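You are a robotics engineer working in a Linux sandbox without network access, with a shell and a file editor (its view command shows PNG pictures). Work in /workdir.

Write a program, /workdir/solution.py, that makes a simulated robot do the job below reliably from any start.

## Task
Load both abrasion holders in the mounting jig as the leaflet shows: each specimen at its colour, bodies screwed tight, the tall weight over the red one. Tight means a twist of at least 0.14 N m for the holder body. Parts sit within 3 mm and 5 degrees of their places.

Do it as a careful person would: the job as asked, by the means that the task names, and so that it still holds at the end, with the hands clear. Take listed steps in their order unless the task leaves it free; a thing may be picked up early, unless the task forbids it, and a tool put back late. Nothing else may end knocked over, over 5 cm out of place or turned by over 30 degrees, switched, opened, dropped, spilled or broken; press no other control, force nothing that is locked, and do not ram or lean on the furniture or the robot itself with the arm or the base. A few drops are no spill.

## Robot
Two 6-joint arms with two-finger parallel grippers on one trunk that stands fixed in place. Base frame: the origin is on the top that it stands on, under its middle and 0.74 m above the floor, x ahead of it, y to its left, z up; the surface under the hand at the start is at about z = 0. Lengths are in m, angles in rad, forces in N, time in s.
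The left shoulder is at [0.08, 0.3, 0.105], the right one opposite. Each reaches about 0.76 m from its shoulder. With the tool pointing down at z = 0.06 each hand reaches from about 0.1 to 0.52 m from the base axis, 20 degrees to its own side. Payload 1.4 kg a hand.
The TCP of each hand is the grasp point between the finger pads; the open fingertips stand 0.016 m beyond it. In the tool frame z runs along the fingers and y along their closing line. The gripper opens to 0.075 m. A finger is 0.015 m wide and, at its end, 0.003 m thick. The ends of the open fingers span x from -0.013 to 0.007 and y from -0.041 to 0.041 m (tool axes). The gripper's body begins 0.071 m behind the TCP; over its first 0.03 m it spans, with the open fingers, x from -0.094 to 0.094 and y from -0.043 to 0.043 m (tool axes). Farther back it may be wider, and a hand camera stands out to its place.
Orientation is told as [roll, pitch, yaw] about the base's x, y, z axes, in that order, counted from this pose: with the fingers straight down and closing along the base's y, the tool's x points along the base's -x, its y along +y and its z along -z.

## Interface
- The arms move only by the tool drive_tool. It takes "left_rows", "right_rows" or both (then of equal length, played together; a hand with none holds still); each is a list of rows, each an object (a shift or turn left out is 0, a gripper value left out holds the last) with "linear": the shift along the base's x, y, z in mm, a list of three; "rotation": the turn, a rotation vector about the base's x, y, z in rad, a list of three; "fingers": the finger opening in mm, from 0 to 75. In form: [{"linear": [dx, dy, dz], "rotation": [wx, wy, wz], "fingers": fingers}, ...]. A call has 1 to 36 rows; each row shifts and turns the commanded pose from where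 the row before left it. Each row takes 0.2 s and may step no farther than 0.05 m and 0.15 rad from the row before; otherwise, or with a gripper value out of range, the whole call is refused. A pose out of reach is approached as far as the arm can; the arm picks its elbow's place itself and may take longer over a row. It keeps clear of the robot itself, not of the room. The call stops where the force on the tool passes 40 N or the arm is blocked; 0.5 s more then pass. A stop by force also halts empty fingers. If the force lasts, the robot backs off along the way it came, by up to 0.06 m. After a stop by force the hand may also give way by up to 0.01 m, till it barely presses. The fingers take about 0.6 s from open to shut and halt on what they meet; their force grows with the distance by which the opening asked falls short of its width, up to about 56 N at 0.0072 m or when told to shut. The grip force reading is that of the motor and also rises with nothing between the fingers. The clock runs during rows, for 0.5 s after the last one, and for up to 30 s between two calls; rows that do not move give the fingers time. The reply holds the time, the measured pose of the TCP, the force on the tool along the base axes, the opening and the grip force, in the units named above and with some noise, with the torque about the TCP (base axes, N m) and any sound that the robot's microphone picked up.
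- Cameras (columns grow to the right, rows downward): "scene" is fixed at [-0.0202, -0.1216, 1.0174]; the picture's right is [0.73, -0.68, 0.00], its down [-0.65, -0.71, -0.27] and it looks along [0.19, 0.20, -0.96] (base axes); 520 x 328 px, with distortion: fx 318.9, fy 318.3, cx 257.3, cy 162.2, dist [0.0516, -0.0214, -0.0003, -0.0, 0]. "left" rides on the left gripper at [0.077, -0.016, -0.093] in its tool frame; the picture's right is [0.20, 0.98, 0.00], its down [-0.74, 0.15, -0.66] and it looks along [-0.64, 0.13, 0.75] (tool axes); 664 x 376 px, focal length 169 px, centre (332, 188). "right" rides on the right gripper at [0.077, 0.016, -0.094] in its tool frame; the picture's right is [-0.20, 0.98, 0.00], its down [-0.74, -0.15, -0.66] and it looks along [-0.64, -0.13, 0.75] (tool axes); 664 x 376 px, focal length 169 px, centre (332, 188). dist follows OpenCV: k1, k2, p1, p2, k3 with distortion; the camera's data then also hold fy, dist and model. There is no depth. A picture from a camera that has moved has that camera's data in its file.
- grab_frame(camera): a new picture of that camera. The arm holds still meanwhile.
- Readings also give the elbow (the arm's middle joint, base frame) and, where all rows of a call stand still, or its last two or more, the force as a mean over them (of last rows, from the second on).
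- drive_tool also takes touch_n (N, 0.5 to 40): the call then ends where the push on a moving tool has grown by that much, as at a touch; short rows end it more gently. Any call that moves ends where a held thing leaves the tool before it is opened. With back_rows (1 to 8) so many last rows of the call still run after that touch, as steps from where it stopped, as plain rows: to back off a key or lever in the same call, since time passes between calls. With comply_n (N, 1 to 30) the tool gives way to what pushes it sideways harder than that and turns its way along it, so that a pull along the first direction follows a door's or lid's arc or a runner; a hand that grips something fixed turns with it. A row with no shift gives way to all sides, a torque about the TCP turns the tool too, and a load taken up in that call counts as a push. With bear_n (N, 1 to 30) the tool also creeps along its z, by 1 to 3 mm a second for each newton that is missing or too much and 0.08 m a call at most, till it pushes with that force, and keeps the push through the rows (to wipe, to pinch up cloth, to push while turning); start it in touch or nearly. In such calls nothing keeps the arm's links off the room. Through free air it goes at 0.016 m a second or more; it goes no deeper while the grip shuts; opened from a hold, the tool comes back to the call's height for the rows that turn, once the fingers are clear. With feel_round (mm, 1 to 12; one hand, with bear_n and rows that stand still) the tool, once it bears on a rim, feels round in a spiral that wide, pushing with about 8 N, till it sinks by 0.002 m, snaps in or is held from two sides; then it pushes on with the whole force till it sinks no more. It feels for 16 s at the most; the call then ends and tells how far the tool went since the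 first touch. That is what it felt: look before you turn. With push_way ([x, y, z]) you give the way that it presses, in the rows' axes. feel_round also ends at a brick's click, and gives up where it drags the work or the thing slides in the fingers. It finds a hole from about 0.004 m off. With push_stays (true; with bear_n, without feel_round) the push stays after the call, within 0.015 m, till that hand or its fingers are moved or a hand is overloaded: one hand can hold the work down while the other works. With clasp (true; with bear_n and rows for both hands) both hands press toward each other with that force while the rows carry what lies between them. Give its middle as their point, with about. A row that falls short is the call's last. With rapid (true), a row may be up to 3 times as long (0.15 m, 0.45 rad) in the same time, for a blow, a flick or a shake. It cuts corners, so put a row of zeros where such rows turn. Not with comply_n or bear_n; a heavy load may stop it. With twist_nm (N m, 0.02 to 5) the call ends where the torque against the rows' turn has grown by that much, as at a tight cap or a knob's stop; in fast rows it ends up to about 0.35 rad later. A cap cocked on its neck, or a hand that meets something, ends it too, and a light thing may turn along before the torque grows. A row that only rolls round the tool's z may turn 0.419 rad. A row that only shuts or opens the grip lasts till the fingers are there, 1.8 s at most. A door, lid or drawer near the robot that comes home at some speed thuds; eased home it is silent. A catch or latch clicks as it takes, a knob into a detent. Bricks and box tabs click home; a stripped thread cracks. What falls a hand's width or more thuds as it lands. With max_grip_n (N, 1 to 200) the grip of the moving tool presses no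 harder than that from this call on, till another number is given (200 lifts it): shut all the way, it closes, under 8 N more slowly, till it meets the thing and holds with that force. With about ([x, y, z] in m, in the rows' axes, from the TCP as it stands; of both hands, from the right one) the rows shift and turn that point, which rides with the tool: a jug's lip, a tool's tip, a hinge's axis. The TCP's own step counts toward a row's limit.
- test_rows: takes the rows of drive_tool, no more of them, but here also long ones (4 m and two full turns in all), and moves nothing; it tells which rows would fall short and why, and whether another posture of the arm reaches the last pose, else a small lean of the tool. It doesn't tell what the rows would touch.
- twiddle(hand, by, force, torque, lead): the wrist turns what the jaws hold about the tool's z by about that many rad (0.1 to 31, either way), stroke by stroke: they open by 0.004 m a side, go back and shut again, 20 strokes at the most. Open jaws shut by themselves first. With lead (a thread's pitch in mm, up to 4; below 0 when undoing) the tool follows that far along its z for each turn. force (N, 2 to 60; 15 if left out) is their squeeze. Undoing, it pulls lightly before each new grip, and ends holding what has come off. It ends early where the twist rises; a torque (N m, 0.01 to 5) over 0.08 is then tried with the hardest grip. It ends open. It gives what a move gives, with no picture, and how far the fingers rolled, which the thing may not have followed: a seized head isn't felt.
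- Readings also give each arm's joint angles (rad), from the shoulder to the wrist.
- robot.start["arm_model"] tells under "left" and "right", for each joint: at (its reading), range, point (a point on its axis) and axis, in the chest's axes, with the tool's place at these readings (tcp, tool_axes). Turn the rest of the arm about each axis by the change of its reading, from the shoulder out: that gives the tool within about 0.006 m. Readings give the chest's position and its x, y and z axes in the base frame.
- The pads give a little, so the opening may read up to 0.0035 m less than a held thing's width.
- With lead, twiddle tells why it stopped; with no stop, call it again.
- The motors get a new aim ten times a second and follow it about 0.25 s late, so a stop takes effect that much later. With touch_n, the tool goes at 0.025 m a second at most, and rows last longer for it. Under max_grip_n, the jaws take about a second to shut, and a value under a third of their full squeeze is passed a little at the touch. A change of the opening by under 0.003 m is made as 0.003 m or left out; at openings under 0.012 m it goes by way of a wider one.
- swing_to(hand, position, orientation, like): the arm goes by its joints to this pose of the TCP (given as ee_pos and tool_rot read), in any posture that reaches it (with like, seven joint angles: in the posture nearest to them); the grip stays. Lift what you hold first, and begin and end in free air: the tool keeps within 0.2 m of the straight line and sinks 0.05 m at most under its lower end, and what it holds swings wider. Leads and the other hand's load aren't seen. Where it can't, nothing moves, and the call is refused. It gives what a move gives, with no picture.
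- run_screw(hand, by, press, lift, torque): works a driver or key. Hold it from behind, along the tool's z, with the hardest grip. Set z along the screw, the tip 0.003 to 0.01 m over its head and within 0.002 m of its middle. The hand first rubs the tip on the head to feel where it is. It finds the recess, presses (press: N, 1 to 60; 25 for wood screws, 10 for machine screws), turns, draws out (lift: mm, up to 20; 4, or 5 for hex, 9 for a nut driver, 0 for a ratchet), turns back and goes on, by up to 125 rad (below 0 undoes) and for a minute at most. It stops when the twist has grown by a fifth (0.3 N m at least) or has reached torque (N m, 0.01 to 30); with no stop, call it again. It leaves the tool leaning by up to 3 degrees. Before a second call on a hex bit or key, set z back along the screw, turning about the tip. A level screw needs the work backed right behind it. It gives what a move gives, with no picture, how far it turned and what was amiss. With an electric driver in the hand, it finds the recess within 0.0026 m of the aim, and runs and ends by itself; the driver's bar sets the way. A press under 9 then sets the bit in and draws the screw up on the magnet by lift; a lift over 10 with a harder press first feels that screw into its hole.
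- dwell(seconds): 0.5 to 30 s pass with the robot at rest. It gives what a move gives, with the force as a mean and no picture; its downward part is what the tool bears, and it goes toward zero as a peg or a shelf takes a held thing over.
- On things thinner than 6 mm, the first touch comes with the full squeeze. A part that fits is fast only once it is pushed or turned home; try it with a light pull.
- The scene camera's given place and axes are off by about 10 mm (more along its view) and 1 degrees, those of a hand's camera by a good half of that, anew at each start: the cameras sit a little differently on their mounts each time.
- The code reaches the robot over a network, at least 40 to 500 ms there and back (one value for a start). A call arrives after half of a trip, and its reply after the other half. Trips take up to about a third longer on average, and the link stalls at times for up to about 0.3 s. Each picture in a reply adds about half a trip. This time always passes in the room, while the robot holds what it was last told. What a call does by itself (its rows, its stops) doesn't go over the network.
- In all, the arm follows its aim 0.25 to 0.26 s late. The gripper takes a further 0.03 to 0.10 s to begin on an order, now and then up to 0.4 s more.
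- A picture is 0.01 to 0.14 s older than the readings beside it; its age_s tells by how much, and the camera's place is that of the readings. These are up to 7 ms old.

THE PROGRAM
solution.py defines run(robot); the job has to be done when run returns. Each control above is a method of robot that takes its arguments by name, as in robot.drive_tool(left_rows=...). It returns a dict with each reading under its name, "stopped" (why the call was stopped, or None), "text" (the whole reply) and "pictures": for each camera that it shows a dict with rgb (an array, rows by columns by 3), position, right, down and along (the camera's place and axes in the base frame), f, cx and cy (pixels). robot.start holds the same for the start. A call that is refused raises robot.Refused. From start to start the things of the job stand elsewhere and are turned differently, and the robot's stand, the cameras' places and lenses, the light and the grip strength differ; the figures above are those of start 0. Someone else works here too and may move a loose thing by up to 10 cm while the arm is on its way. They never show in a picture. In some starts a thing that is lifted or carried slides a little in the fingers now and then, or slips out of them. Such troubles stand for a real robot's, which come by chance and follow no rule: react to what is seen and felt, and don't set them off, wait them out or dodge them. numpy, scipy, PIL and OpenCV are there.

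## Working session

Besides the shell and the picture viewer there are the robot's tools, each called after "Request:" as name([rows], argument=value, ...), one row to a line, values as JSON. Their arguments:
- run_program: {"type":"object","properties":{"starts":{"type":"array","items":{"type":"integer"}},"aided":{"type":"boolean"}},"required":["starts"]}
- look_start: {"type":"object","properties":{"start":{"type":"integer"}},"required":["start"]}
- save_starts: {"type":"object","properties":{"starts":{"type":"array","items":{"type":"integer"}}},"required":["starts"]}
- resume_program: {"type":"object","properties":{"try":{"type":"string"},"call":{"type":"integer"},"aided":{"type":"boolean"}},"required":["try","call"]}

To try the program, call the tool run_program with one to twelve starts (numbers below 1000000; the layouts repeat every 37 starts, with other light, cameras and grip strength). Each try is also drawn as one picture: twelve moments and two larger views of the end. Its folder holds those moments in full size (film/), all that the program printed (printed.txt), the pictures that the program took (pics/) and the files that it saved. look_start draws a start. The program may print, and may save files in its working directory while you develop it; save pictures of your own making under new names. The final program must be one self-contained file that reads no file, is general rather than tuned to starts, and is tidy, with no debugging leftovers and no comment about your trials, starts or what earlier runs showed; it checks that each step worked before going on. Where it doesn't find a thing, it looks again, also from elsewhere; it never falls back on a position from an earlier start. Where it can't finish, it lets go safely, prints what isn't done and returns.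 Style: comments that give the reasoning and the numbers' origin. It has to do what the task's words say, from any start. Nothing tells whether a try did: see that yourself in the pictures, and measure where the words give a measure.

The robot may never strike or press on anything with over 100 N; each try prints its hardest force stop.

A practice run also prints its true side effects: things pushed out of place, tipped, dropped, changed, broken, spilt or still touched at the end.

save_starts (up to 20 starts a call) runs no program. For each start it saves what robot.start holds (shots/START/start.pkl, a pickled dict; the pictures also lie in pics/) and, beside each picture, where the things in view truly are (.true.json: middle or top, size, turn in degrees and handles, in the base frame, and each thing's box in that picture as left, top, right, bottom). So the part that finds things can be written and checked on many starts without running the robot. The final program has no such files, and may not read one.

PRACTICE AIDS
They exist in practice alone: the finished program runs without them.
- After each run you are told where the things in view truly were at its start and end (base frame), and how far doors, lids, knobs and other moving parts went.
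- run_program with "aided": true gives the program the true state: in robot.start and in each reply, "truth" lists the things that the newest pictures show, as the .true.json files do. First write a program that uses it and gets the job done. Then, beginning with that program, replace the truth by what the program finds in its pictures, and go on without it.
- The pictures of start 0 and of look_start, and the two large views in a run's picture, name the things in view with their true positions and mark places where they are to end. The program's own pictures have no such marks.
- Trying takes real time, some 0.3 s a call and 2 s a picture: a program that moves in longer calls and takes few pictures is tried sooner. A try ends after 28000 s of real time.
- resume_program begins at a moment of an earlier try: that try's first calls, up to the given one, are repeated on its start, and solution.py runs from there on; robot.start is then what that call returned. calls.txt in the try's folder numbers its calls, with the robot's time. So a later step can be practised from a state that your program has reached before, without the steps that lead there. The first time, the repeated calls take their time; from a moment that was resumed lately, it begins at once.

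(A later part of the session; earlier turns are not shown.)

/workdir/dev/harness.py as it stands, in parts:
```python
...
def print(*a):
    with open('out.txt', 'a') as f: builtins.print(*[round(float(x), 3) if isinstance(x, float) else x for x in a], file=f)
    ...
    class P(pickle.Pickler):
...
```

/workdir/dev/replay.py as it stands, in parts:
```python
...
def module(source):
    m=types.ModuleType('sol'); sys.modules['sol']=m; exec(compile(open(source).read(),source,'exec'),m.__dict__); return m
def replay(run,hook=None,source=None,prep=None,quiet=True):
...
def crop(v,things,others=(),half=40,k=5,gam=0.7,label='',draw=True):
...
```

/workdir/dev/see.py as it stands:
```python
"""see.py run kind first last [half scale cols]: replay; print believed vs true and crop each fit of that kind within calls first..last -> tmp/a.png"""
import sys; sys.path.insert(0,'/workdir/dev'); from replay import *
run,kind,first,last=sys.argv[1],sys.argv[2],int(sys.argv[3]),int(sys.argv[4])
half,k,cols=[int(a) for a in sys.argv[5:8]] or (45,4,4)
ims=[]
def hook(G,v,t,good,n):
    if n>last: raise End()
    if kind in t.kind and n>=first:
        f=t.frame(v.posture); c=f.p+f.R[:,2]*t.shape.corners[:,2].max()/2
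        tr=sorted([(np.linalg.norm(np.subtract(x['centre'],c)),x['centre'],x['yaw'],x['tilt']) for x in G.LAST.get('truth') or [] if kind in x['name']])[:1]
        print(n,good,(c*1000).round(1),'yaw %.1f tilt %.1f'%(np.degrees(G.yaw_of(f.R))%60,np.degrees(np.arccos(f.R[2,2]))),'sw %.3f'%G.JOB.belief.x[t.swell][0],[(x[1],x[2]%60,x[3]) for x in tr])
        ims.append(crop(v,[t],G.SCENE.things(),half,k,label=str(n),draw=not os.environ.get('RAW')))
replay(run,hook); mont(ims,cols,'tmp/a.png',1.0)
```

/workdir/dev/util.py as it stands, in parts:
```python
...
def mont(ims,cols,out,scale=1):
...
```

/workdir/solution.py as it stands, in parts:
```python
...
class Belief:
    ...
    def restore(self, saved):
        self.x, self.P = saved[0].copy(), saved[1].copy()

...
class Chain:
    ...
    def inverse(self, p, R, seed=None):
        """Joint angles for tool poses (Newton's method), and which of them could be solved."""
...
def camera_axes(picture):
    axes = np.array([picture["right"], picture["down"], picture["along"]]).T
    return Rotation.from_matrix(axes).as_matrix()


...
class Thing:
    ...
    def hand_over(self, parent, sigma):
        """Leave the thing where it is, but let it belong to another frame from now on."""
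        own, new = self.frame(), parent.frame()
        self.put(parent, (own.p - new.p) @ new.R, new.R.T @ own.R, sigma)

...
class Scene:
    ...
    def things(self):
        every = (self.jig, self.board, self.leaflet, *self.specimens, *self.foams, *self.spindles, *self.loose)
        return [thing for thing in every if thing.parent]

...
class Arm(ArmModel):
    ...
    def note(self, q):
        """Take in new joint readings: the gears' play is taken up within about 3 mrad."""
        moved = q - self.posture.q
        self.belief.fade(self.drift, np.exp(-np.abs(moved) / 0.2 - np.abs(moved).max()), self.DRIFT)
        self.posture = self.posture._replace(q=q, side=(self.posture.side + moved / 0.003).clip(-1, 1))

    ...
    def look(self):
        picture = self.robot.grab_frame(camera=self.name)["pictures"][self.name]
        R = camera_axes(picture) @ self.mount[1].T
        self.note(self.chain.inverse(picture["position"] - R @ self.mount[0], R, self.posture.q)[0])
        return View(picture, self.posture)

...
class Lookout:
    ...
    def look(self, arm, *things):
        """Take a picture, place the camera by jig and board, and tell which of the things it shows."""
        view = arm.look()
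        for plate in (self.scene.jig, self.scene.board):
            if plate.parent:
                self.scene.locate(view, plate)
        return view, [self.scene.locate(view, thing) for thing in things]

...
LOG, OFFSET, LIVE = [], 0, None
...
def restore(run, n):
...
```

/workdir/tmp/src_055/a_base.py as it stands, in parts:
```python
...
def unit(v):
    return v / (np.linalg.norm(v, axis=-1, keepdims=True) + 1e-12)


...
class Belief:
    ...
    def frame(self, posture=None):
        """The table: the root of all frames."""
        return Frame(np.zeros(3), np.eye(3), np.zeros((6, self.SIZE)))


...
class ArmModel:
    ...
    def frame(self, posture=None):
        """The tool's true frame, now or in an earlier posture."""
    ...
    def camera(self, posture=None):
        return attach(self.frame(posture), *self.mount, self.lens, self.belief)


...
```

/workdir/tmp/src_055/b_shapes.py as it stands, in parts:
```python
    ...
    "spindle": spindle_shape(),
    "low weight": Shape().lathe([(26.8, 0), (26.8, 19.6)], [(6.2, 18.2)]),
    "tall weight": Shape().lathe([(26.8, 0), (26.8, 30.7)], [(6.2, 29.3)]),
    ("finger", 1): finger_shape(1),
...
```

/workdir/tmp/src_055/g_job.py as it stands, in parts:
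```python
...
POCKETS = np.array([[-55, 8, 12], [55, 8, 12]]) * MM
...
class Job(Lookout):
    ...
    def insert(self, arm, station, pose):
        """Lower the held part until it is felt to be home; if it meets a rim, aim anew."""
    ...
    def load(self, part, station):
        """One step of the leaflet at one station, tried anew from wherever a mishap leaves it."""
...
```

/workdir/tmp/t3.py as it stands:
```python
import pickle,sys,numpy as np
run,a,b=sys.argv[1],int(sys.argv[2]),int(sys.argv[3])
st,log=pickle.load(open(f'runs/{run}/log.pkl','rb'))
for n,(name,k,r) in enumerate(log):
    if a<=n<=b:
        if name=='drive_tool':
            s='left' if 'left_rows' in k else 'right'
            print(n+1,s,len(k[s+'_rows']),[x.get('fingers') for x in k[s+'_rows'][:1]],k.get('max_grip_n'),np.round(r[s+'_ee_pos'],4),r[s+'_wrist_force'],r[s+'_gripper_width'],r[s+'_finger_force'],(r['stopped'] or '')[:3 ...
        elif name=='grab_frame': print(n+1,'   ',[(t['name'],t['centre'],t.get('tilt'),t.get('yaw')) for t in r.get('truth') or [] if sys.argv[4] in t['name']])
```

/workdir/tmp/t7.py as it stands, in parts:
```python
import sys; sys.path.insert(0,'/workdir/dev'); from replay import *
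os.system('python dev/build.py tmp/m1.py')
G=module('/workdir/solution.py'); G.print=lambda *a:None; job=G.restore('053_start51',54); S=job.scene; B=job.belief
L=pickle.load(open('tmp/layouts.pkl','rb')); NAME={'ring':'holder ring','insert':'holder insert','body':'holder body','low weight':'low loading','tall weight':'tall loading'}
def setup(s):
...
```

View /workdir/tmp/a1.png

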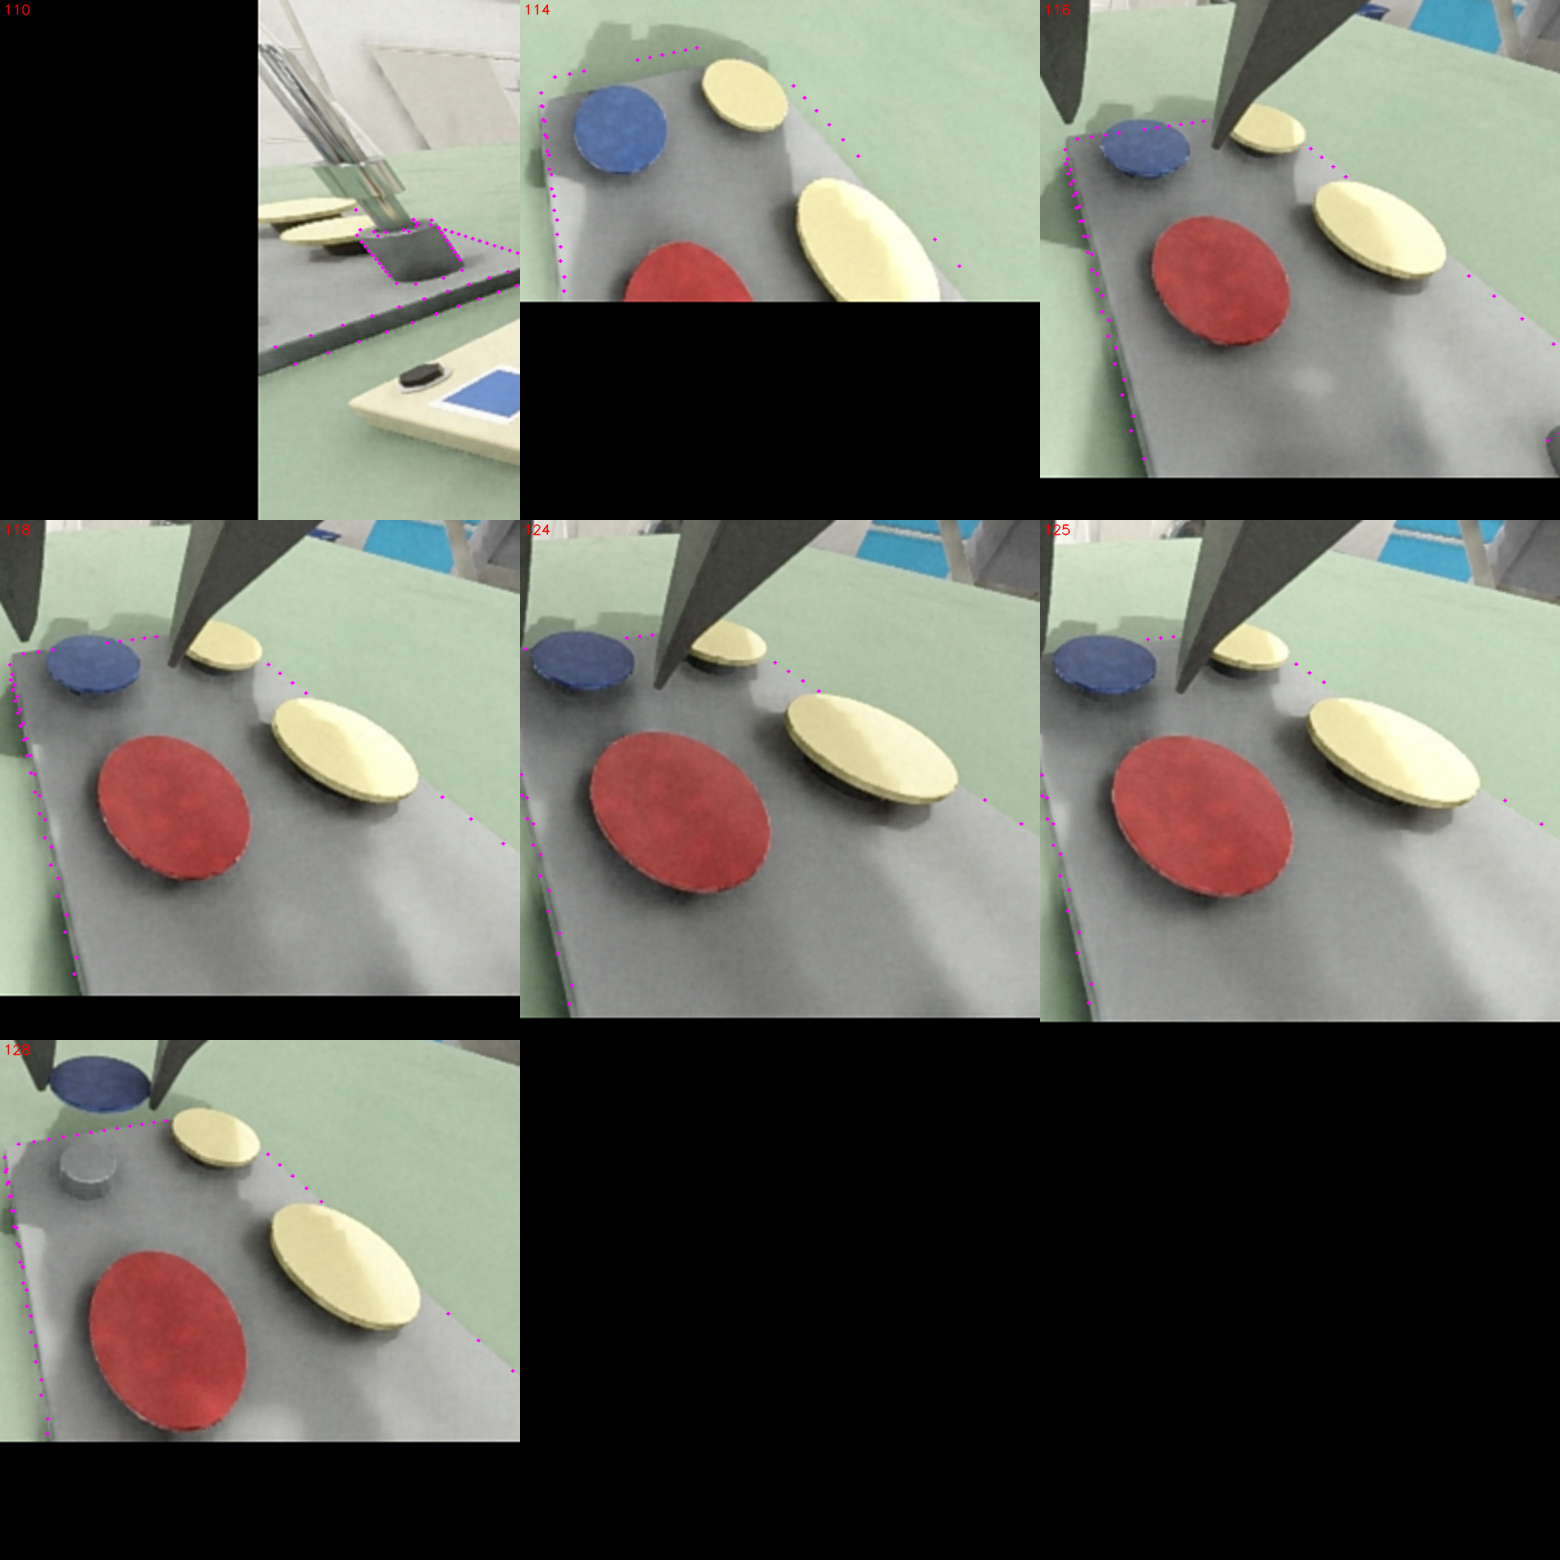

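```bash
cd /workdir; cat > tmp/t9.py <<'EOF'
# how far did the arm move between the end of a drive and the picture that follows?
import pickle,sys,numpy as np
from scipy.spatial.transform import Rotation as Ro
FD=np.diag([-1.,1,-1])
allm=[]
for run in sys.argv[1:]:
    st,log=pickle.load(open(f'runs/{run}/log.pkl','rb'))
    mount={}
    for a in('left','right'):
        R=Ro.from_euler('xyz',st[a+'_tool_rot']).as_matrix()@FD; mount[a]=R.T@(st['pictures'][a]['position']-np.array(st[a+'_ee_pos']))
    out=[]
    for n,(name,k,r) in enumerate(log):
        if name=='grab_frame' and log[n-1][0]=='drive_tool':
            a=k['camera']; q=log[n-1][2]; P=r['pictures'][a]
            R=Ro.from_euler('xyz',q[a+'_tool_rot']).as_matrix()@FD
            d=np.linalg.norm(q[a+'_ee_pos']+R@mount[a]-P['position'])*1000; allm.append(d)
            if d>0.8: out.append('%d:%.1fmm(rows %d, age %s)'%(n+1,d,len(log[n-1][1][a+'_rows']),P.get('age_s')))
    print(run,out)
print(np.percentile(allm,[50,90,99,100]))
EOF
python tmp/t9.py 056_start134 056_start136 056_start119 056_start121 054_start66 054_start60; python tmp/t3.py 056_start134 109 118 "blue spec"; python - <<'EOF'
import pickle,numpy as np
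st,log=pickle.load(open('/workdir/runs/056_start134/log.pkl','rb'))
for n in (112,114,116): print(n+1,log[n][2]['left_joint angles'],log[n][2]['clock'])
print({k:v for k,v in log[113][2]['pictures']['left'].items() if k!='rgb'})
EOF
```

```text
056_start134 ['25:1.3mm(rows 6, age 0.022)', '27:1.0mm(rows 10, age 0.029)', '35:1.0mm(rows 7, age 0.05)', '114:1.0mm(rows 22, age 0.041)', '118:1.1mm(rows 4, age 0.057)', '131:0.8mm(rows 21, age 0.054)', '237:0.8mm(rows 4, age 0.053)', '286:0.9mm(rows 4, age 0.037)', '299:0.8mm(rows 4, age 0.028)', '302:1.0mm(rows 4, age 0.028)', '325:0.9mm(rows 30, age 0.035)', '334:0.9mm(rows 5, age 0.056)', '570:1.1mm(rows 4, age 0.052)', '583:1.0mm(rows 4, age 0.028)', '586:1.0mm(rows 4, age 0.025)', '597:2.0mm(rows 22, age 0.023)', '615:1.0mm(rows 4, age 0.03)', '635:0.8mm(rows 4, age 0.023)', '654:1.2mm(rows 4, age 0.047)', '704:0.9mm(rows 4, age 0.055)', '731:0.9mm(rows 7, age 0.056)', '769:0.8mm(rows 20, age 0.046)', '813:0.8mm(rows 5, age 0.036)']
056_start136 ['25:1.7mm(rows 6, age 0.037)', '33:0.9mm(rows 8, age 0.033)', '35:1.1mm(rows 7, age 0.044)', '43:0.9mm(rows 26, age 0.054)', '54:1.3mm(rows 11, age 0.044)', '68:1.2mm(rows 14, age 0.032)', '133:1.0mm(rows 5, age 0.054)', '153:0.9mm(rows 22, age 0.033)', '155:0.8mm(rows 4, age 0.054)', '221:0.8mm(rows 25, age 0.04)', '223:0.8mm(rows 6, age 0.038)', '227:0.9mm(rows 4, age 0.055)', '252:1.0mm(rows 4, age 0.034)', '270:0.9mm(rows 4, age 0.025)', '275:1.1mm(rows 4, age 0.04)', '285:0.9mm(rows 14, age 0.034)', '287:1.0mm(rows 4, age 0.023)', '387:0.8mm(rows 16, age 0.033)', '560:0.9mm(rows 23, age 0.031)', '562:1.0mm(rows 4, age 0.043)', '570:1.2mm(rows 4, age 0.034)', '700:0.8mm(rows 17, age 0.047)', '751:0.8mm(rows 5, age 0.035)', '763:0.9mm(rows 14, age 0.028)', '778:1.0mm(rows 18,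 age 0.026)']
056_start119 ['12:0.9mm(rows 10, age 0.099)', '25:1.0mm(rows 6, age 0.07)', '33:0.8mm(rows 9, age 0.09)', '46:0.9mm(rows 9, age 0.081)', '51:1.0mm(rows 28, age 0.067)', '117:0.8mm(rows 5, age 0.085)', '420:0.8mm(rows 4, age 0.086)', '516:1.6mm(rows 21, age 0.087)', '552:0.9mm(rows 4, age 0.092)', '714:0.8mm(rows 7, age 0.078)', '717:1.0mm(rows 16, age 0.097)', '768:0.9mm(rows 5, age 0.083)', '785:1.0mm(rows 4, age 0.088)']
056_start121 ['10:0.9mm(rows 10, age 0.03)', '16:1.1mm(rows 8, age 0.021)', '18:1.0mm(rows 7, age 0.04)', '20:0.9mm(rows 11, age 0.036)', '25:1.6mm(rows 6, age 0.023)', '33:1.0mm(rows 9, age 0.014)', '35:1.7mm(rows 7, age 0.04)', '43:1.0mm(rows 29, age 0.029)', '46:1.1mm(rows 11, age 0.036)', '54:1.4mm(rows 9, age 0.019)', '60:0.9mm(rows 21, age 0.026)', '73:0.9mm(rows 7, age 0.047)', '76:0.8mm(rows 19, age 0.035)', '78:0.9mm(rows 4, age 0.027)', '94:1.3mm(rows 2, age 0.025)', '96:1.4mm(rows 7, age 0.028)', '98:1.4mm(rows 5, age 0.04)', '100:1.6mm(rows 4, age 0.032)', '104:1.0mm(rows 7, age 0.035)', '107:1.2mm(rows 17, age 0.024)', '109:1.0mm(rows 4, age 0.015)', '112:1.0mm(rows 4, age 0.045)', '115:1.2mm(rows 4, age 0.018)', '118:1.0mm(rows 4, age 0.015)', '127:1.0mm(rows 5, age 0.03)', '166:0.9mm(rows 4, age 0.045)', '187:0.9mm(rows 19, age 0.027)', '199:0.9mm(rows 5, age 0.042)', '202:0.9mm(rows 27, age 0.026)', '204:0.9mm(rows 4, age 0.041)', '209:0.9mm(rows 4, age 0.034)', '258:1.0mm(rows 22, age 0.043)', '265:1.0mm(rows 8, age 0.032)', '275:1.2mm(rows 18, age 0.034)', '277:0.9mm(rows 9, age 0.02)', '282:0.9mm(rows 4, age 0.038)', '286:0.9mm(rows 5, age 0.047)', '296:0.9mm(rows 4, age 0.028)', '302:1.0mm(rows 4, age 0.034)', '321:0.8mm(rows 4, age 0.039)', '333:0.9mm(rows 2, age 0.018)', '337:0.8mm(rows 4, age 0.039)', '361:1.0mm(rows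 15, age 0.035)', '363:1.1mm(rows 4, age 0.017)', '401:1.1mm(rows 13, age 0.038)', '403:1.2mm(rows 7, age 0.041)', '405:1.1mm(rows 5, age 0.026)', '408:1.1mm(rows 4, age 0.046)', '410:1.1mm(rows 4, age 0.041)', '414:1.2mm(rows 7, age 0.034)', '417:1.0mm(rows 12, age 0.018)', '419:1.0mm(rows 4, age 0.043)', '423:1.2mm(rows 4, age 0.041)', '428:1.0mm(rows 4, age 0.02)', '437:0.9mm(rows 4, age 0.022)', '453:1.3mm(rows 12, age 0.017)', '455:1.3mm(rows 7, age 0.03)', '457:1.2mm(rows 5, age 0.045)', '460:1.3mm(rows 4, age 0.018)', '464:1.4mm(rows 4, age 0.03)', '468:1.3mm(rows 7, age 0.033)', '471:1.1mm(rows 12, age 0.04)', '473:0.8mm(rows 4, age 0.042)', '475:1.0mm(rows 4, age 0.023)', '495:1.0mm(rows 4, age 0.037)', '501:1.0mm(rows 7, age 0.046)', '504:1.2mm(rows 15, age 0.047)', '506:1.3mm(rows 4, age 0.042)', '510:0.9mm(rows 4, age 0.03)', '518:0.9mm(rows 5, age 0.023)', '521:2.3mm(rows 23, age 0.043)', '538:1.0mm(rows 4, age 0.02)', '556:1.4mm(rows 4, age 0.042)', '574:1.1mm(rows 4, age 0.043)', '603:1.0mm(rows 27, age 0.03)', '605:1.0mm(rows 4, age 0.032)', '610:0.9mm(rows 4, age 0.044)', '615:1.0mm(rows 7, age 0.024)', '624:0.8mm(rows 4, age 0.036)', '631:0.9mm(rows 4, age 0.018)', '637:1.0mm(rows 5, age 0.033)', '640:2.1mm(rows 20, age 0.016)', '657:1.2mm(rows 4, age 0.036)', '674:1.2mm(rows 4, age 0.043)', '693:1.3mm(rows 4, age 0.04)', '734:0.9mm(rows 7, age 0.045)', '743:1.2mm(rows 4, age 0.033)', '745:1.1mm(rows 4, age 0.025)', '752:1.0mm(rows 4, age 0.048)', '759:0.9mm(rows 4, age 0.016)', '761:0.9mm(rows 4, age 0.034)', '763:1.1mm(rows 5, age 0.033)', '765:0.9mm(rows 4, age 0.038)', '809:0.8mm(rows 16, age 0.043)', '811:1.0mm(rows 4, age 0.018)', '813:0.9mm(rows 4, age 0.02)', '820:1.0mm(rows 5, age 0.027)', '841:1.0mm(rows 4, age 0.03)']
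054_start66 ['25:1.7mm(rows 6, age 0.091)', '27:0.8mm(rows 10, age 0.106)', '33:1.0mm(rows 9, age 0.081)', '35:0.9mm(rows 7, age 0.107)', '54:1.5mm(rows 11, age 0.09)', '312:0.9mm(rows 15, age 0.093)', '314:0.9mm(rows 4, age 0.087)', '354:1.0mm(rows 4, age 0.079)', '364:1.0mm(rows 9, age 0.075)', '375:2.3mm(rows 22, age 0.082)', '394:1.4mm(rows 4, age 0.08)', '413:1.7mm(rows 4, age 0.099)', '431:1.1mm(rows 4, age 0.081)', '475:1.0mm(rows 12, age 0.101)', '500:1.6mm(rows 19, age 0.093)', '502:1.6mm(rows 4, age 0.09)', '508:1.4mm(rows 4, age 0.083)', '515:1.5mm(rows 5, age 0.083)', '691:0.9mm(rows 16, age 0.082)', '693:1.0mm(rows 4, age 0.086)', '695:0.9mm(rows 4, age 0.087)', '703:1.0mm(rows 5, age 0.093)', '725:0.9mm(rows 4, age 0.088)', '729:0.9mm(rows 4, age 0.099)']
054_start60 ['25:1.6mm(rows 6, age 0.024)', '27:1.0mm(rows 10, age 0.032)', '35:0.9mm(rows 7, age 0.017)', '39:1.0mm(rows 12, age 0.021)', '54:1.0mm(rows 11, age 0.032)', '201:0.8mm(rows 23, age 0.027)', '205:1.0mm(rows 4, age 0.04)', '239:0.8mm(rows 31, age 0.043)', '241:0.8mm(rows 9, age 0.044)', '510:2.0mm(rows 20, age 0.038)', '528:0.9mm(rows 4, age 0.041)', '545:1.1mm(rows 4, age 0.04)', '565:0.9mm(rows 4, age 0.018)', '592:0.8mm(rows 4, age 0.037)', '701:0.9mm(rows 4, age 0.035)']
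[0.5468499  0.97299009 1.60048351 2.32621107]
110     [('blue specimen disc', [0.589, 0.382, 0.021], 0, -144.0)]
113 left 22 [50.0] None [0.5941 0.3813 0.0979] [2.6, 1.3, 1.4] 0.0493 0.1 
114     [('blue specimen disc', [0.589, 0.382, 0.021], 0, -144.0)]
115 left 9 [None] None [0.5721 0.3768 0.0532] [-4.6, 0.8, -2.3] 0.0493 0.0 
116     [('blue specimen disc', [0.589, 0.382, 0.021], 0, -144.0)]
117 left 4 [None] None [0.5781 0.3747 0.0466] [-1.2, 0.0, 2.3] 0.0493 0.0 
118     [('blue specimen disc', [0.589, 0.382, 0.021], 0, -144.0)]
119 left 5 [None] None [0.5814 0.3766 0.0315] [-14.7, -1.5, -2.0] 0.0493 0.1 
113 [-0.145, 1.068, 0.0, 0.321, 1.328, 1.581, -0.021] 177.5
115 [-0.141, 0.967, 0.0, 0.684, 1.18, 1.588, -0.016] 180.1
117 [-0.138, 0.962, 0.0, 0.723, 1.124, 1.585, -0.017] 181.7
{'position': array([0.4885, 0.3501, 0.1515]), 'right': array([-0.3116,  0.9479, -0.0662]), 'down': array([0.3818, 0.1887, 0.9048]), 'along': array([ 0.8701,  0.2566, -0.4207]), 'f': 169.1, 'cx': 332.0, 'cy': 188.0, 'age_s': 0.041}
```

```bash
cd /workdir; cat > dev/inhand.py <<'EOF'
"""inhand.py run...: replay; at each look at a held part over its seat: believed minus true offset from the pocket (along the view, across, up), swell -> tmp/ih/run.pkl"""
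import sys; sys.path.insert(0,'/workdir/dev'); from replay import *
os.makedirs('/workdir/tmp/ih',exist_ok=True)
for run in sys.argv[1:]:
    rows=[]; st,log=load(run)
    last=[r for n,k,r in log if n=='grab_frame' and r.get('truth')]
    rings=[np.array(t['centre']) for r in last[len(last)//2:] for t in r['truth'] if t['name']=='holder ring' and abs(t['centre'][2]-0.02)<0.002]
    def hook(G,v,t,good,n):
        job=getattr(G,'JOB',None)
        if job is None or t.parent not in job.arms: return
        f=t.frame(v.posture); c=f.p+f.R[:,2]*t.shape.corners[:,2].max()/2; jig=job.scene.jig.frame()
        floors=jig.p+G.POCKETS@jig.R.T; s=np.argmin(np.linalg.norm((floors-c)[:,:2],axis=1))
        if np.linalg.norm((floors[s]-c)[:2])>0.008: return
        name={'low weight':'low','tall weight':'tall'}.get(t.kind,t.kind)
        tr=[np.array(x['centre']) for x in G.LAST.get('truth') or [] if name in x['name'] and 'board' not in x['name'] and np.linalg.norm(x['centre']-c)<0.025]
        near=[r for r in rings if np.linalg.norm((r-floors[s])[:2])<0.04]
        if not tr or not near: return
        true=min(tr,key=lambda x:np.linalg.norm(x-c)); pocket=np.r_[np.mean(near,0)[:2],0.012]
        e=((c-floors[s])-(true-pocket))*1000; ray=G.unit((c-v.camera().p)*[1,1,0])
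        rows.append((t.kind,int(s),n,good,e@ray,e@np.cross(G.UP,ray),e[2],job.belief.x[t.swell][0],(c-v.camera().p)*1000@ray,(c-v.camera().p)[2]*1000))
    replay(run,hook); pickle.dump(rows,open('/workdir/tmp/ih/%s.pkl'%run,'wb'))
EOF
(OMP_NUM_THREADS=1 OPENBLAS_NUM_THREADS=1 python dev/inhand.py 056_start134 056_start136 054_start53 054_start54 054_start60 054_start62 053_start44 053_start46 > tmp/ih1.log 2>&1 &) ; OMP_NUM_THREADS=1 OPENBLAS_NUM_THREADS=1 timeout 570 python dev/inhand.py 056_start119 056_start121 054_start66 054_start88 053_start50 053_start51 053_start74 053_start77 > tmp/ih2.log 2>&1; ls tmp/ih; cat tmp/ih1.log tmp/ih2.log
```

```text
053_start50.pkl
054_start53.pkl
054_start54.pkl
054_start60.pkl
054_start66.pkl
054_start88.pkl
056_start119.pkl
056_start121.pkl
056_start134.pkl
056_start136.pkl
```

```bash
cd /workdir; sleep 200; cat > dev/ihs.py <<'EOF'
import pickle,glob,numpy as np,collections,sys
D=collections.defaultdict(list)
for f in sorted(glob.glob('/workdir/tmp/ih/%s*.pkl'%(sys.argv[1] if len(sys.argv)>1 else ''))):
    rows=pickle.load(open(f,'rb')); last={}
    for r in rows: last.setdefault((r[0],r[1]),[]).append(r)
    for (k,s),v in last.items(): D[k].append((f[-16:-4],*np.mean([x[4:] for x in v[-3:]],0)))
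for k,v in D.items():
    A=np.array([x[1:] for x in v]); sl=np.polyfit(A[:,3],A[:,0],1)
    print('%-12s n=%d along %.2f+-%.2f across %.2f+-%.2f up %.2f+-%.2f swell %.3f+-%.3f  slope %.0f mm, zero at swell %.3f, resid %.2f'%(k,len(A),*np.c_[A[:,:4].mean(0),A[:,:4].std(0)].ravel(),sl[0],-sl[1]/sl[0],np.std(A[:,0]-np.polyval(sl,A[:,3]))))
    if k in('specimen','foam'): print('    ',' '.join('%.1f/%.3f'%(a[0],a[3]) for a in A[np.argsort(A[:,3])]))
EOF
python dev/ihs.py; ls tmp/ih | wc -l
```

```text
ring         n=26 along 0.44+-0.65 across -0.01+-0.29 up -0.78+-0.59 swell 0.004+-0.007  slope 59 mm, zero at swell -0.004, resid 0.51
specimen     n=26 along -0.22+-0.76 across 0.03+-0.27 up -0.26+-0.51 swell -0.021+-0.010  slope 25 mm, zero at swell -0.013, resid 0.72
     -3.0/-0.047 0.2/-0.036 -0.1/-0.035 -0.3/-0.034 -0.1/-0.032 -0.6/-0.028 0.4/-0.027 -0.5/-0.026 1.7/-0.024 0.8/-0.024 -0.5/-0.023 -0.2/-0.022 -0.1/-0.020 -0.3/-0.020 -0.7/-0.020 0.1/-0.019 -1.1/-0.017 -0.4/-0.014 -0.5/-0.014 0.1/-0.013 -0.4/-0.012 0.0/-0.012 -0.1/-0.011 -0.2/-0.009 0.1/-0.008 -0.0/-0.007
foam         n=26 along 0.23+-0.54 across 0.01+-0.27 up -0.88+-0.49 swell -0.039+-0.013  slope -19 mm, zero at swell -0.027, resid 0.48
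     0.9/-0.071 1.6/-0.064 1.3/-0.059 0.7/-0.052 0.2/-0.052 0.4/-0.047 0.2/-0.045 -0.0/-0.044 0.5/-0.043 -0.2/-0.043 0.2/-0.041 -0.3/-0.038 -0.4/-0.036 -0.1/-0.036 -0.2/-0.035 -0.0/-0.035 -0.0/-0.034 0.0/-0.034 -0.2/-0.031 0.5/-0.030 -0.0/-0.028 -0.4/-0.027 -0.3/-0.026 -0.4/-0.026 0.9/-0.017 1.1/-0.017
insert       n=26 along 0.72+-0.52 across -0.14+-0.24 up -0.62+-0.53 swell -0.027+-0.006  slope 2 mm, zero at swell -0.357, resid 0.52
body         n=26 along 0.09+-0.41 across -0.01+-0.27 up -0.21+-0.37 swell -0.002+-0.003  slope 95 mm, zero at swell -0.003, resid 0.32
spindle      n=26 along 1.07+-0.68 across 0.02+-0.29 up -0.49+-0.56 swell -0.003+-0.003  slope -133 mm, zero at swell 0.005, resid 0.56
low weight   n=13 along 0.57+-0.52 across -0.01+-0.27 up -0.03+-0.39 swell -0.007+-0.007  slope 8 mm, zero at swell -0.077, resid 0.51
tall weight  n=13 along 0.53+-0.63 across -0.28+-0.40 up 0.03+-0.65 swell -0.005+-0.007  slope 9 mm, zero at swell -0.063, resid 0.62
13
```

```bash
cd /workdir; python dev/see.py 056_start136 foam 217 292 45 4 5; cp tmp/a.png tmp/a1.png
```

```text
221 True [636.3 384.6  21.5] yaw 39.5 tilt 0.0 sw 0.007 [([0.633, 0.38, 0.022], 39.0, 0)]
223 True [636.3 384.4  21.5] yaw 39.5 tilt 0.0 sw 0.003 [([0.633, 0.38, 0.022], 39.0, 0)]
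225 True [636.4 384.7  21.5] yaw 39.5 tilt 0.0 sw 0.002 [([0.633, 0.38, 0.022], 39.0, 0)]
227 False [636.4 384.7  21.5] yaw 39.5 tilt 0.0 sw 0.002 [([0.633, 0.38, 0.022], 39.0, 0)]
230 True [637.5 384.3  44.4] yaw 39.5 tilt 3.2 sw -0.049 [([0.633, 0.38, 0.046], 39.0, 0)]
233 False [431.1 161.1  46.2] yaw 37.4 tilt 0.5 sw -0.049 [([0.426, 0.157, 0.048], 37.0, 3)]
235 False [431.2 162.9  37.8] yaw 37.7 tilt 0.4 sw -0.049 [([0.426, 0.158, 0.039], 38.0, 3)]
239 False [432.8 164.   37.5] yaw 38.3 tilt 0.6 sw -0.049 [([0.428, 0.16, 0.039], 38.0, 4)]
245 False [432.5 164.   35.3] yaw 39.1 tilt 0.5 sw -0.049 [([0.427, 0.16, 0.037], 39.0, 3)]
252 False [432.8 164.   36.1] yaw 39.4 tilt 0.8 sw -0.048 [([0.428, 0.16, 0.038], 39.0, 4)]
263 False [431.1 164.3  46.2] yaw 15.7 tilt 0.6 sw -0.048 [([0.426, 0.16, 0.048], 15.0, 3)]
265 False [431.5 163.6  38.6] yaw 15.5 tilt 0.2 sw -0.048 [([0.427, 0.16, 0.04], 15.0, 3)]
270 False [432.1 163.7  36.1] yaw 15.0 tilt 0.3 sw -0.048 [([0.427, 0.16, 0.038], 15.0, 3)]
275 False [432.2 164.   36.1] yaw 16.2 tilt 0.3 sw -0.048 [([0.427, 0.16, 0.038], 16.0, 3)]
279 False [431.9 163.7  36.4] yaw 15.2 tilt 0.3 sw -0.048 [([0.427, 0.16, 0.038], 15.0, 3)]
285 True [431.7 164.9  45.5] yaw 0.3 tilt 0.1 sw -0.066 [([0.426, 0.16, 0.047], 0.0, 3)]
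287 True [431.6 164.8  37.1] yaw 0.3 tilt 0.3 sw -0.064 [([0.426, 0.16, 0.039], 0.0, 3)]
289 True [431.9 163.8  37.3] yaw 0.8 tilt 0.8 sw -0.063 [([0.427, 0.159, 0.039], 1.0, 3)]
```

View /workdir/tmp/a1.png

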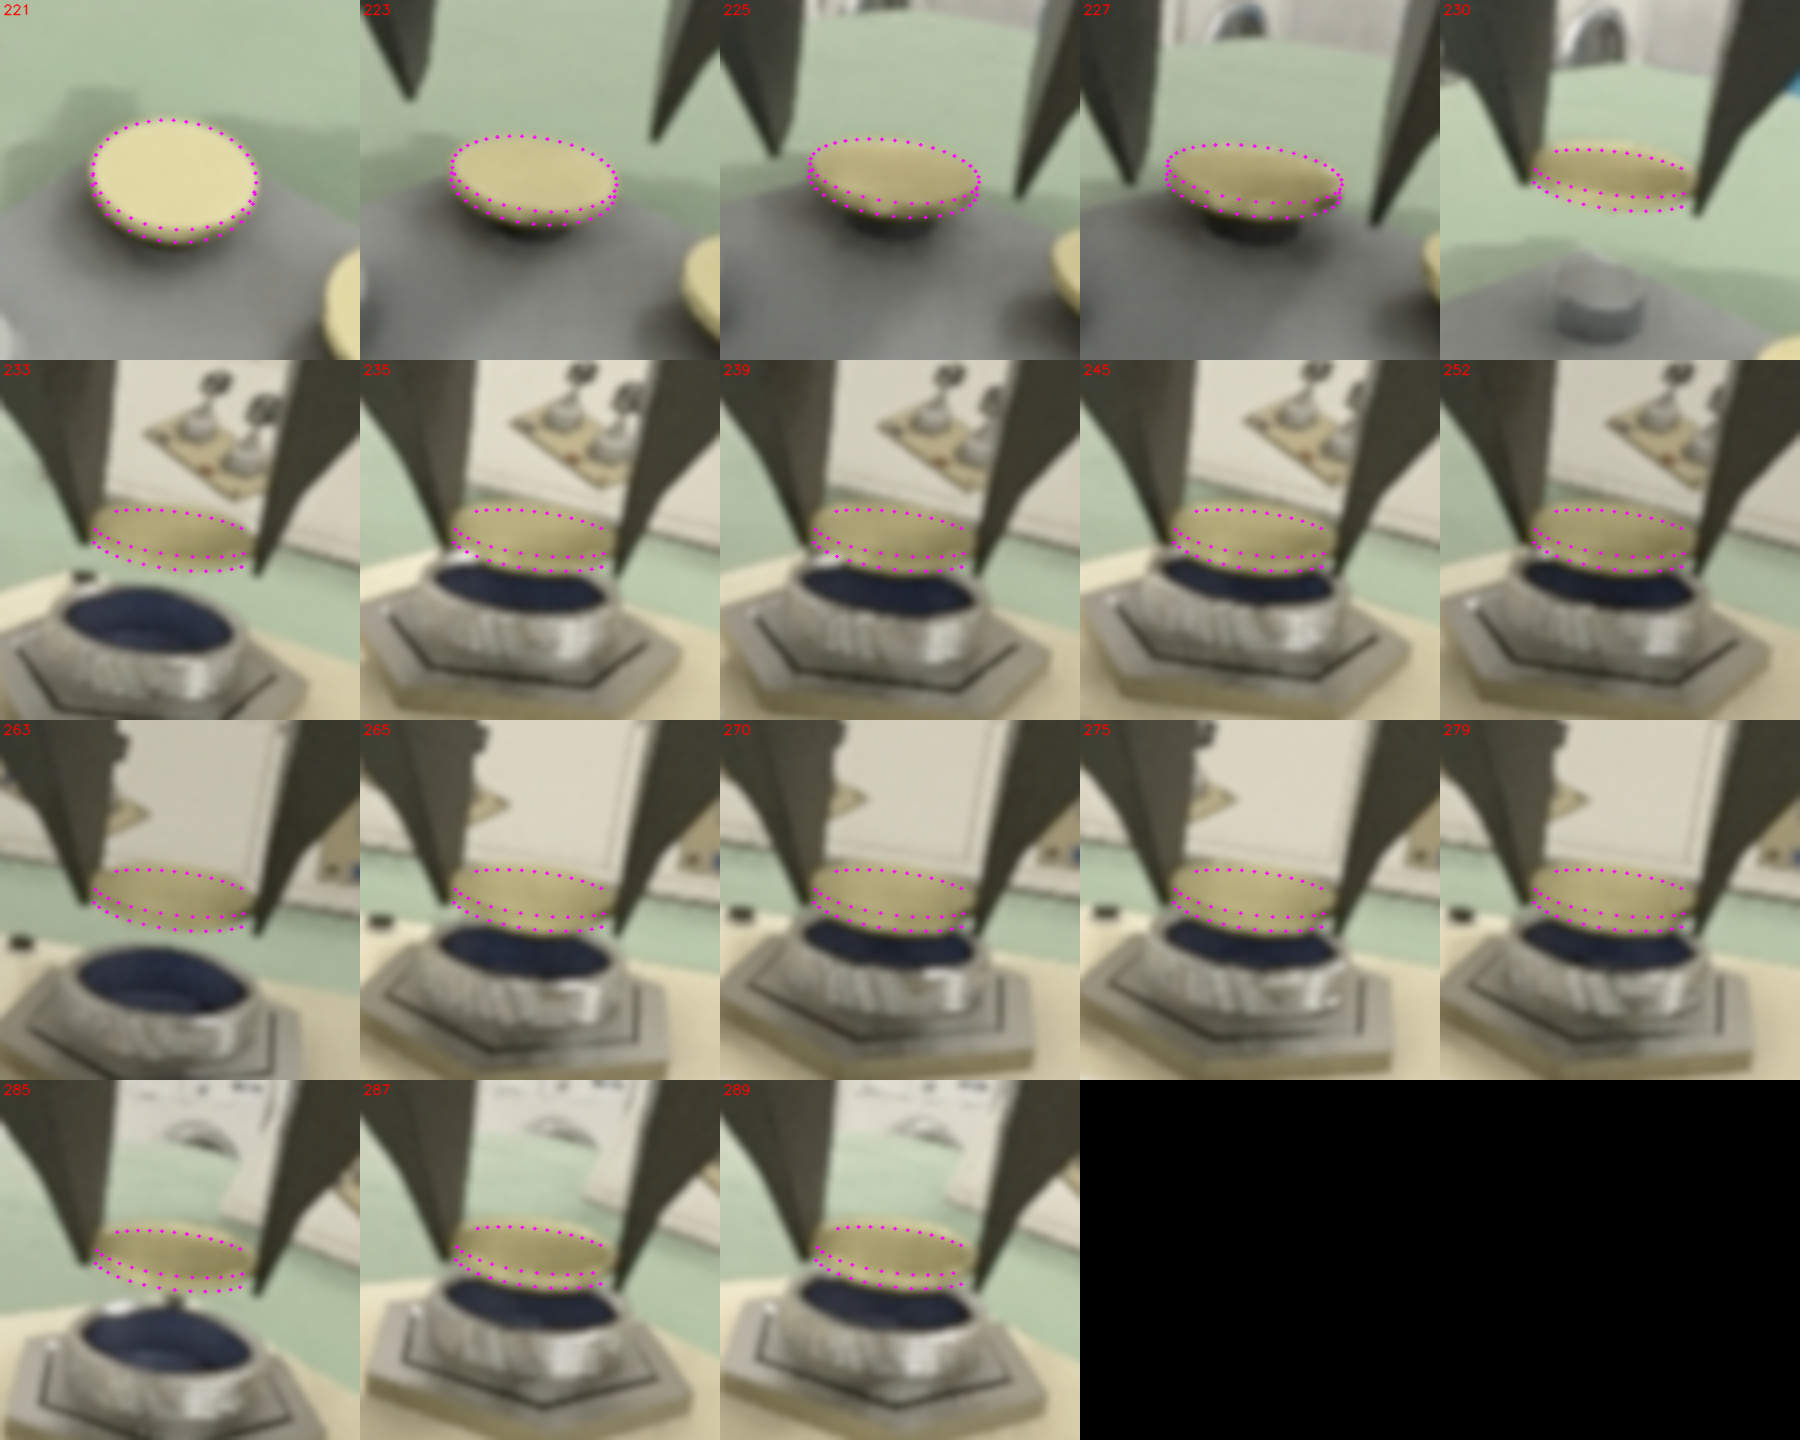

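```bash
cd /workdir; grep -n "== ck" runs/056_start134/out.txt | tail -4; cat runs/055_start134/pics/747_left.json | head -30 | tr -d '\n '; echo; cat > tmp/t10.py <<'EOF'
import sys,json; sys.path.insert(0,'/workdir/dev'); from replay import *
from PIL import Image
G=module('/workdir/runs/056_start134/solution.py'); G.print=print
class R:
    def grab_frame(s,camera): return {'pictures':{camera:s.pic}}
G.LIVE=R(); job=G.restore('056_start134',int(sys.argv[1]))
arm=job.arms[0]; w=job.scene.loose[6]; ims=[]
def load(n):
    j=json.load(open('/workdir/runs/055_start134/pics/%d_left.json'%n)); j={k:np.array(v) if isinstance(v,list) else v for k,v in j.items()}
    j['rgb']=np.array(Image.open('/workdir/runs/055_start134/pics/%d_left.png'%n).convert('RGB')); G.LIVE.pic=j
    Rr=G.camera_axes(j)@arm.mount[1].T; arm.note(arm.chain.inverse(j['position']-Rr@arm.mount[0],Rr)[0])
for n,op in((732,72),(734,72),(737,72),(738,72),('grip',0),(742,53.6),(745,53.6),(747,53.6),(749,53.6),(756,53.6),(758,53.6)):
    if n=='grip':
        w.hand_over(arm,[0.001,0.0003,0.001,0.008,0.02,0]); w.p[1]-=(w.p+w.R@G.UP*0.009)[1]; arm.held=w; arm.posture=arm.posture._replace(payload=0.33); continue
    load(n); arm.posture=arm.posture._replace(opening=op/1000)
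    print(n); v,seen=job.look(arm,w,*(job.stacks[0][5:] if n in(745,756) else [])); print(seen,w.frame().p,job.belief.x[w.swell],job.belief.x[w.entries])
    ims.append(crop(v,[w],job.scene.things(),55,3,label=str(n),gam=0.5))
mont(ims,5,'tmp/a.png',1.0)
EOF
N=$(grep "== ck.*low weight" runs/056_start134/out.txt | awk '{print $3}'); python tmp/t10.py $N 2>&1 | grep -v "fit board"
```

```text
655:== ck 715 ('spindle', 1)
700:== ck 750 ('low weight', 0)
740:== ck 784 ('tall weight', 1)
769:== ck 813 end
{"position":[0.3213,0.1879,0.2283],"right":[0.1846,0.9815,-0.0499],"down":[0.4836,-0.0465,0.874],"along":[0.8557,-0.1855,-0.4833],"f":169.1,"cx":332.0,"cy":188.0,"age_s":0.044}
732
      fit low weight 0.04 69 1.8
[False] [ 0.263 -0.094  0.   ] [-0.009] [ 0.04  -0.025  0.     0.     0.     0.   ]
734
      fit low weight 0.14 57 1.9
[False] [ 0.263 -0.094  0.   ] [-0.009] [ 0.04  -0.025  0.     0.     0.     0.   ]
737
      fit low weight 0.15 53 1.8
[False] [ 0.263 -0.094  0.   ] [-0.009] [ 0.04  -0.025  0.     0.     0.     0.   ]
738
      fit low weight 0.16 53 0.8
[False] [ 0.263 -0.094  0.   ] [-0.009] [ 0.04  -0.025  0.     0.     0.     0.   ]
742
      fit low weight 0.20 77 6.0
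      WIDE 1 low weight 0.82 78 5.0
[True] [ 0.219 -0.064  0.031] [0.016] [ 0.036  0.    -0.014  0.008  0.007  0.   ]
745
      fit jig 1.15 115 2.6
      fit low weight 0.71 63 4.6
      fit spindle 1.57 78 1.4
[True, True] [0.42  0.155 0.167] [-0.041] [ 0.043 -0.    -0.02   0.005  0.01   0.   ]
747
      fit jig 1.16 115 0.9
      fit low weight 0.73 69 0.7
[True] [0.42  0.155 0.153] [-0.042] [ 0.043 -0.    -0.02   0.005  0.011  0.   ]
749
      fit jig 1.17 115 1.1
      fit low weight 0.75 69 0.5
[True] [0.42  0.154 0.154] [-0.041] [ 0.043 -0.    -0.02   0.004  0.012  0.   ]
756
      fit jig 1.20 103 1.6
      fit low weight 0.76 69 0.3
      fit spindle 1.46 70 1.3
[True, True] [0.419 0.151 0.159] [-0.041] [ 0.043 -0.    -0.02   0.004  0.012  0.   ]
758
      fit jig 1.22 103 1.2
      fit low weight 0.77 69 0.3
[True] [0.42  0.151 0.152] [-0.041] [ 0.043 -0.    -0.02   0.004  0.012  0.   ]
```

```bash
cd /workdir; python tmp/t3.py 056_start134 0 790 "low loading" | grep "low loading" | awk '{k=$5 $6; if(k!=p) print; p=k}' | head -8; grep -n -B3 -A2 "WIDE . low" runs/056_start134/out.txt | cut -c1-120; sed -i 's/^arm=job.arms\[0\]; w=job.scene.loose\[6\]; ims=\[\]/arm=job.arms[0]; w=job.scene.loose[6]; ims=[]; w.put(job.belief,[0.222,-0.068,0],np.eye(3),G.lying(0.004))/' tmp/t10.py; python tmp/t10.py 750 2>&1 | grep -v "fit board"; cp tmp/a.png tmp/a1.png
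```

```text
8     [('low loading weight', [0.224, -0.063, 0.01], 0, 128.0)]
430     [('low loading weight', [0.268, -0.09, 0.01], 0, 129.0)]
766     [('low loading weight', [0.267, -0.087, 0.039], 1, 129.0)]
769     [('low loading weight', [0.432, 0.162, 0.169], 0, 166.0)]
771     [('low loading weight', [0.43, 0.161, 0.161], 2, 166.0)]
774     [('low loading weight', [0.427, 0.159, 0.16], 1, 164.0)]
784     [('low loading weight', [0.428, 0.159, 0.111], 0, 165.0)]
464-  choose body 0 left 0.058 take 0.029 tilt 0.12 0 0.008 None
465-      fit body 1.08 114 0.5
466-      fit low weight 0.20 79 4.0
467:      WIDE 0 low weight 1.14 79 5.4
468-      fit body 1.07 114 2.5
469-      fit body 1.01 113 0.9
732
      fit low weight 0.99 78 0.8
[True] [ 0.22  -0.068  0.   ] [0.003] [-0.002 -0.     0.     0.     0.     0.   ]
734
      fit low weight 0.96 78 1.2
[True] [ 0.221 -0.068  0.   ] [0.004] [-0.001 -0.     0.     0.     0.     0.   ]
737
      fit low weight 0.93 78 1.0
[True] [ 0.221 -0.068  0.   ] [0.004] [-0.001 -0.     0.     0.     0.     0.   ]
738
      fit low weight 0.92 78 0.8
[True] [ 0.221 -0.068  0.   ] [0.005] [-0.001 -0.     0.     0.     0.     0.   ]
742
      fit low weight 0.88 63 1.3
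[True] [ 0.218 -0.062  0.032] [0.004] [ 0.     0.    -0.     0.005  0.005  0.   ]
745
      fit jig 1.15 115 2.6
      fit low weight 0.00 63 6.1
      fit spindle 1.41 87 1.3
[False, True] [0.427 0.153 0.165] [0.005] [ 0.     0.    -0.     0.005  0.005  0.   ]
747
      fit jig 1.16 115 0.9
      fit low weight 0.64 63 5.9
[True] [0.427 0.153 0.15 ] [0.006] [ 0.     0.    -0.     0.005  0.004  0.   ]
749
      fit jig 1.17 115 1.1
      fit low weight 0.70 62 4.3
[True] [0.426 0.152 0.15 ] [0.006] [ 0.001  0.    -0.     0.005  0.004  0.   ]
756
      fit jig 1.21 103 1.5
      fit low weight 0.75 63 3.1
      fit spindle 1.36 74 1.3
[True, True] [0.426 0.152 0.155] [0.006] [ 0.001  0.    -0.     0.005  0.003  0.   ]
758
      fit jig 1.22 103 1.2
      fit low weight 0.76 63 2.6
[True] [0.426 0.152 0.148] [0.006] [ 0.001  0.    -0.     0.005  0.003  0.   ]
```

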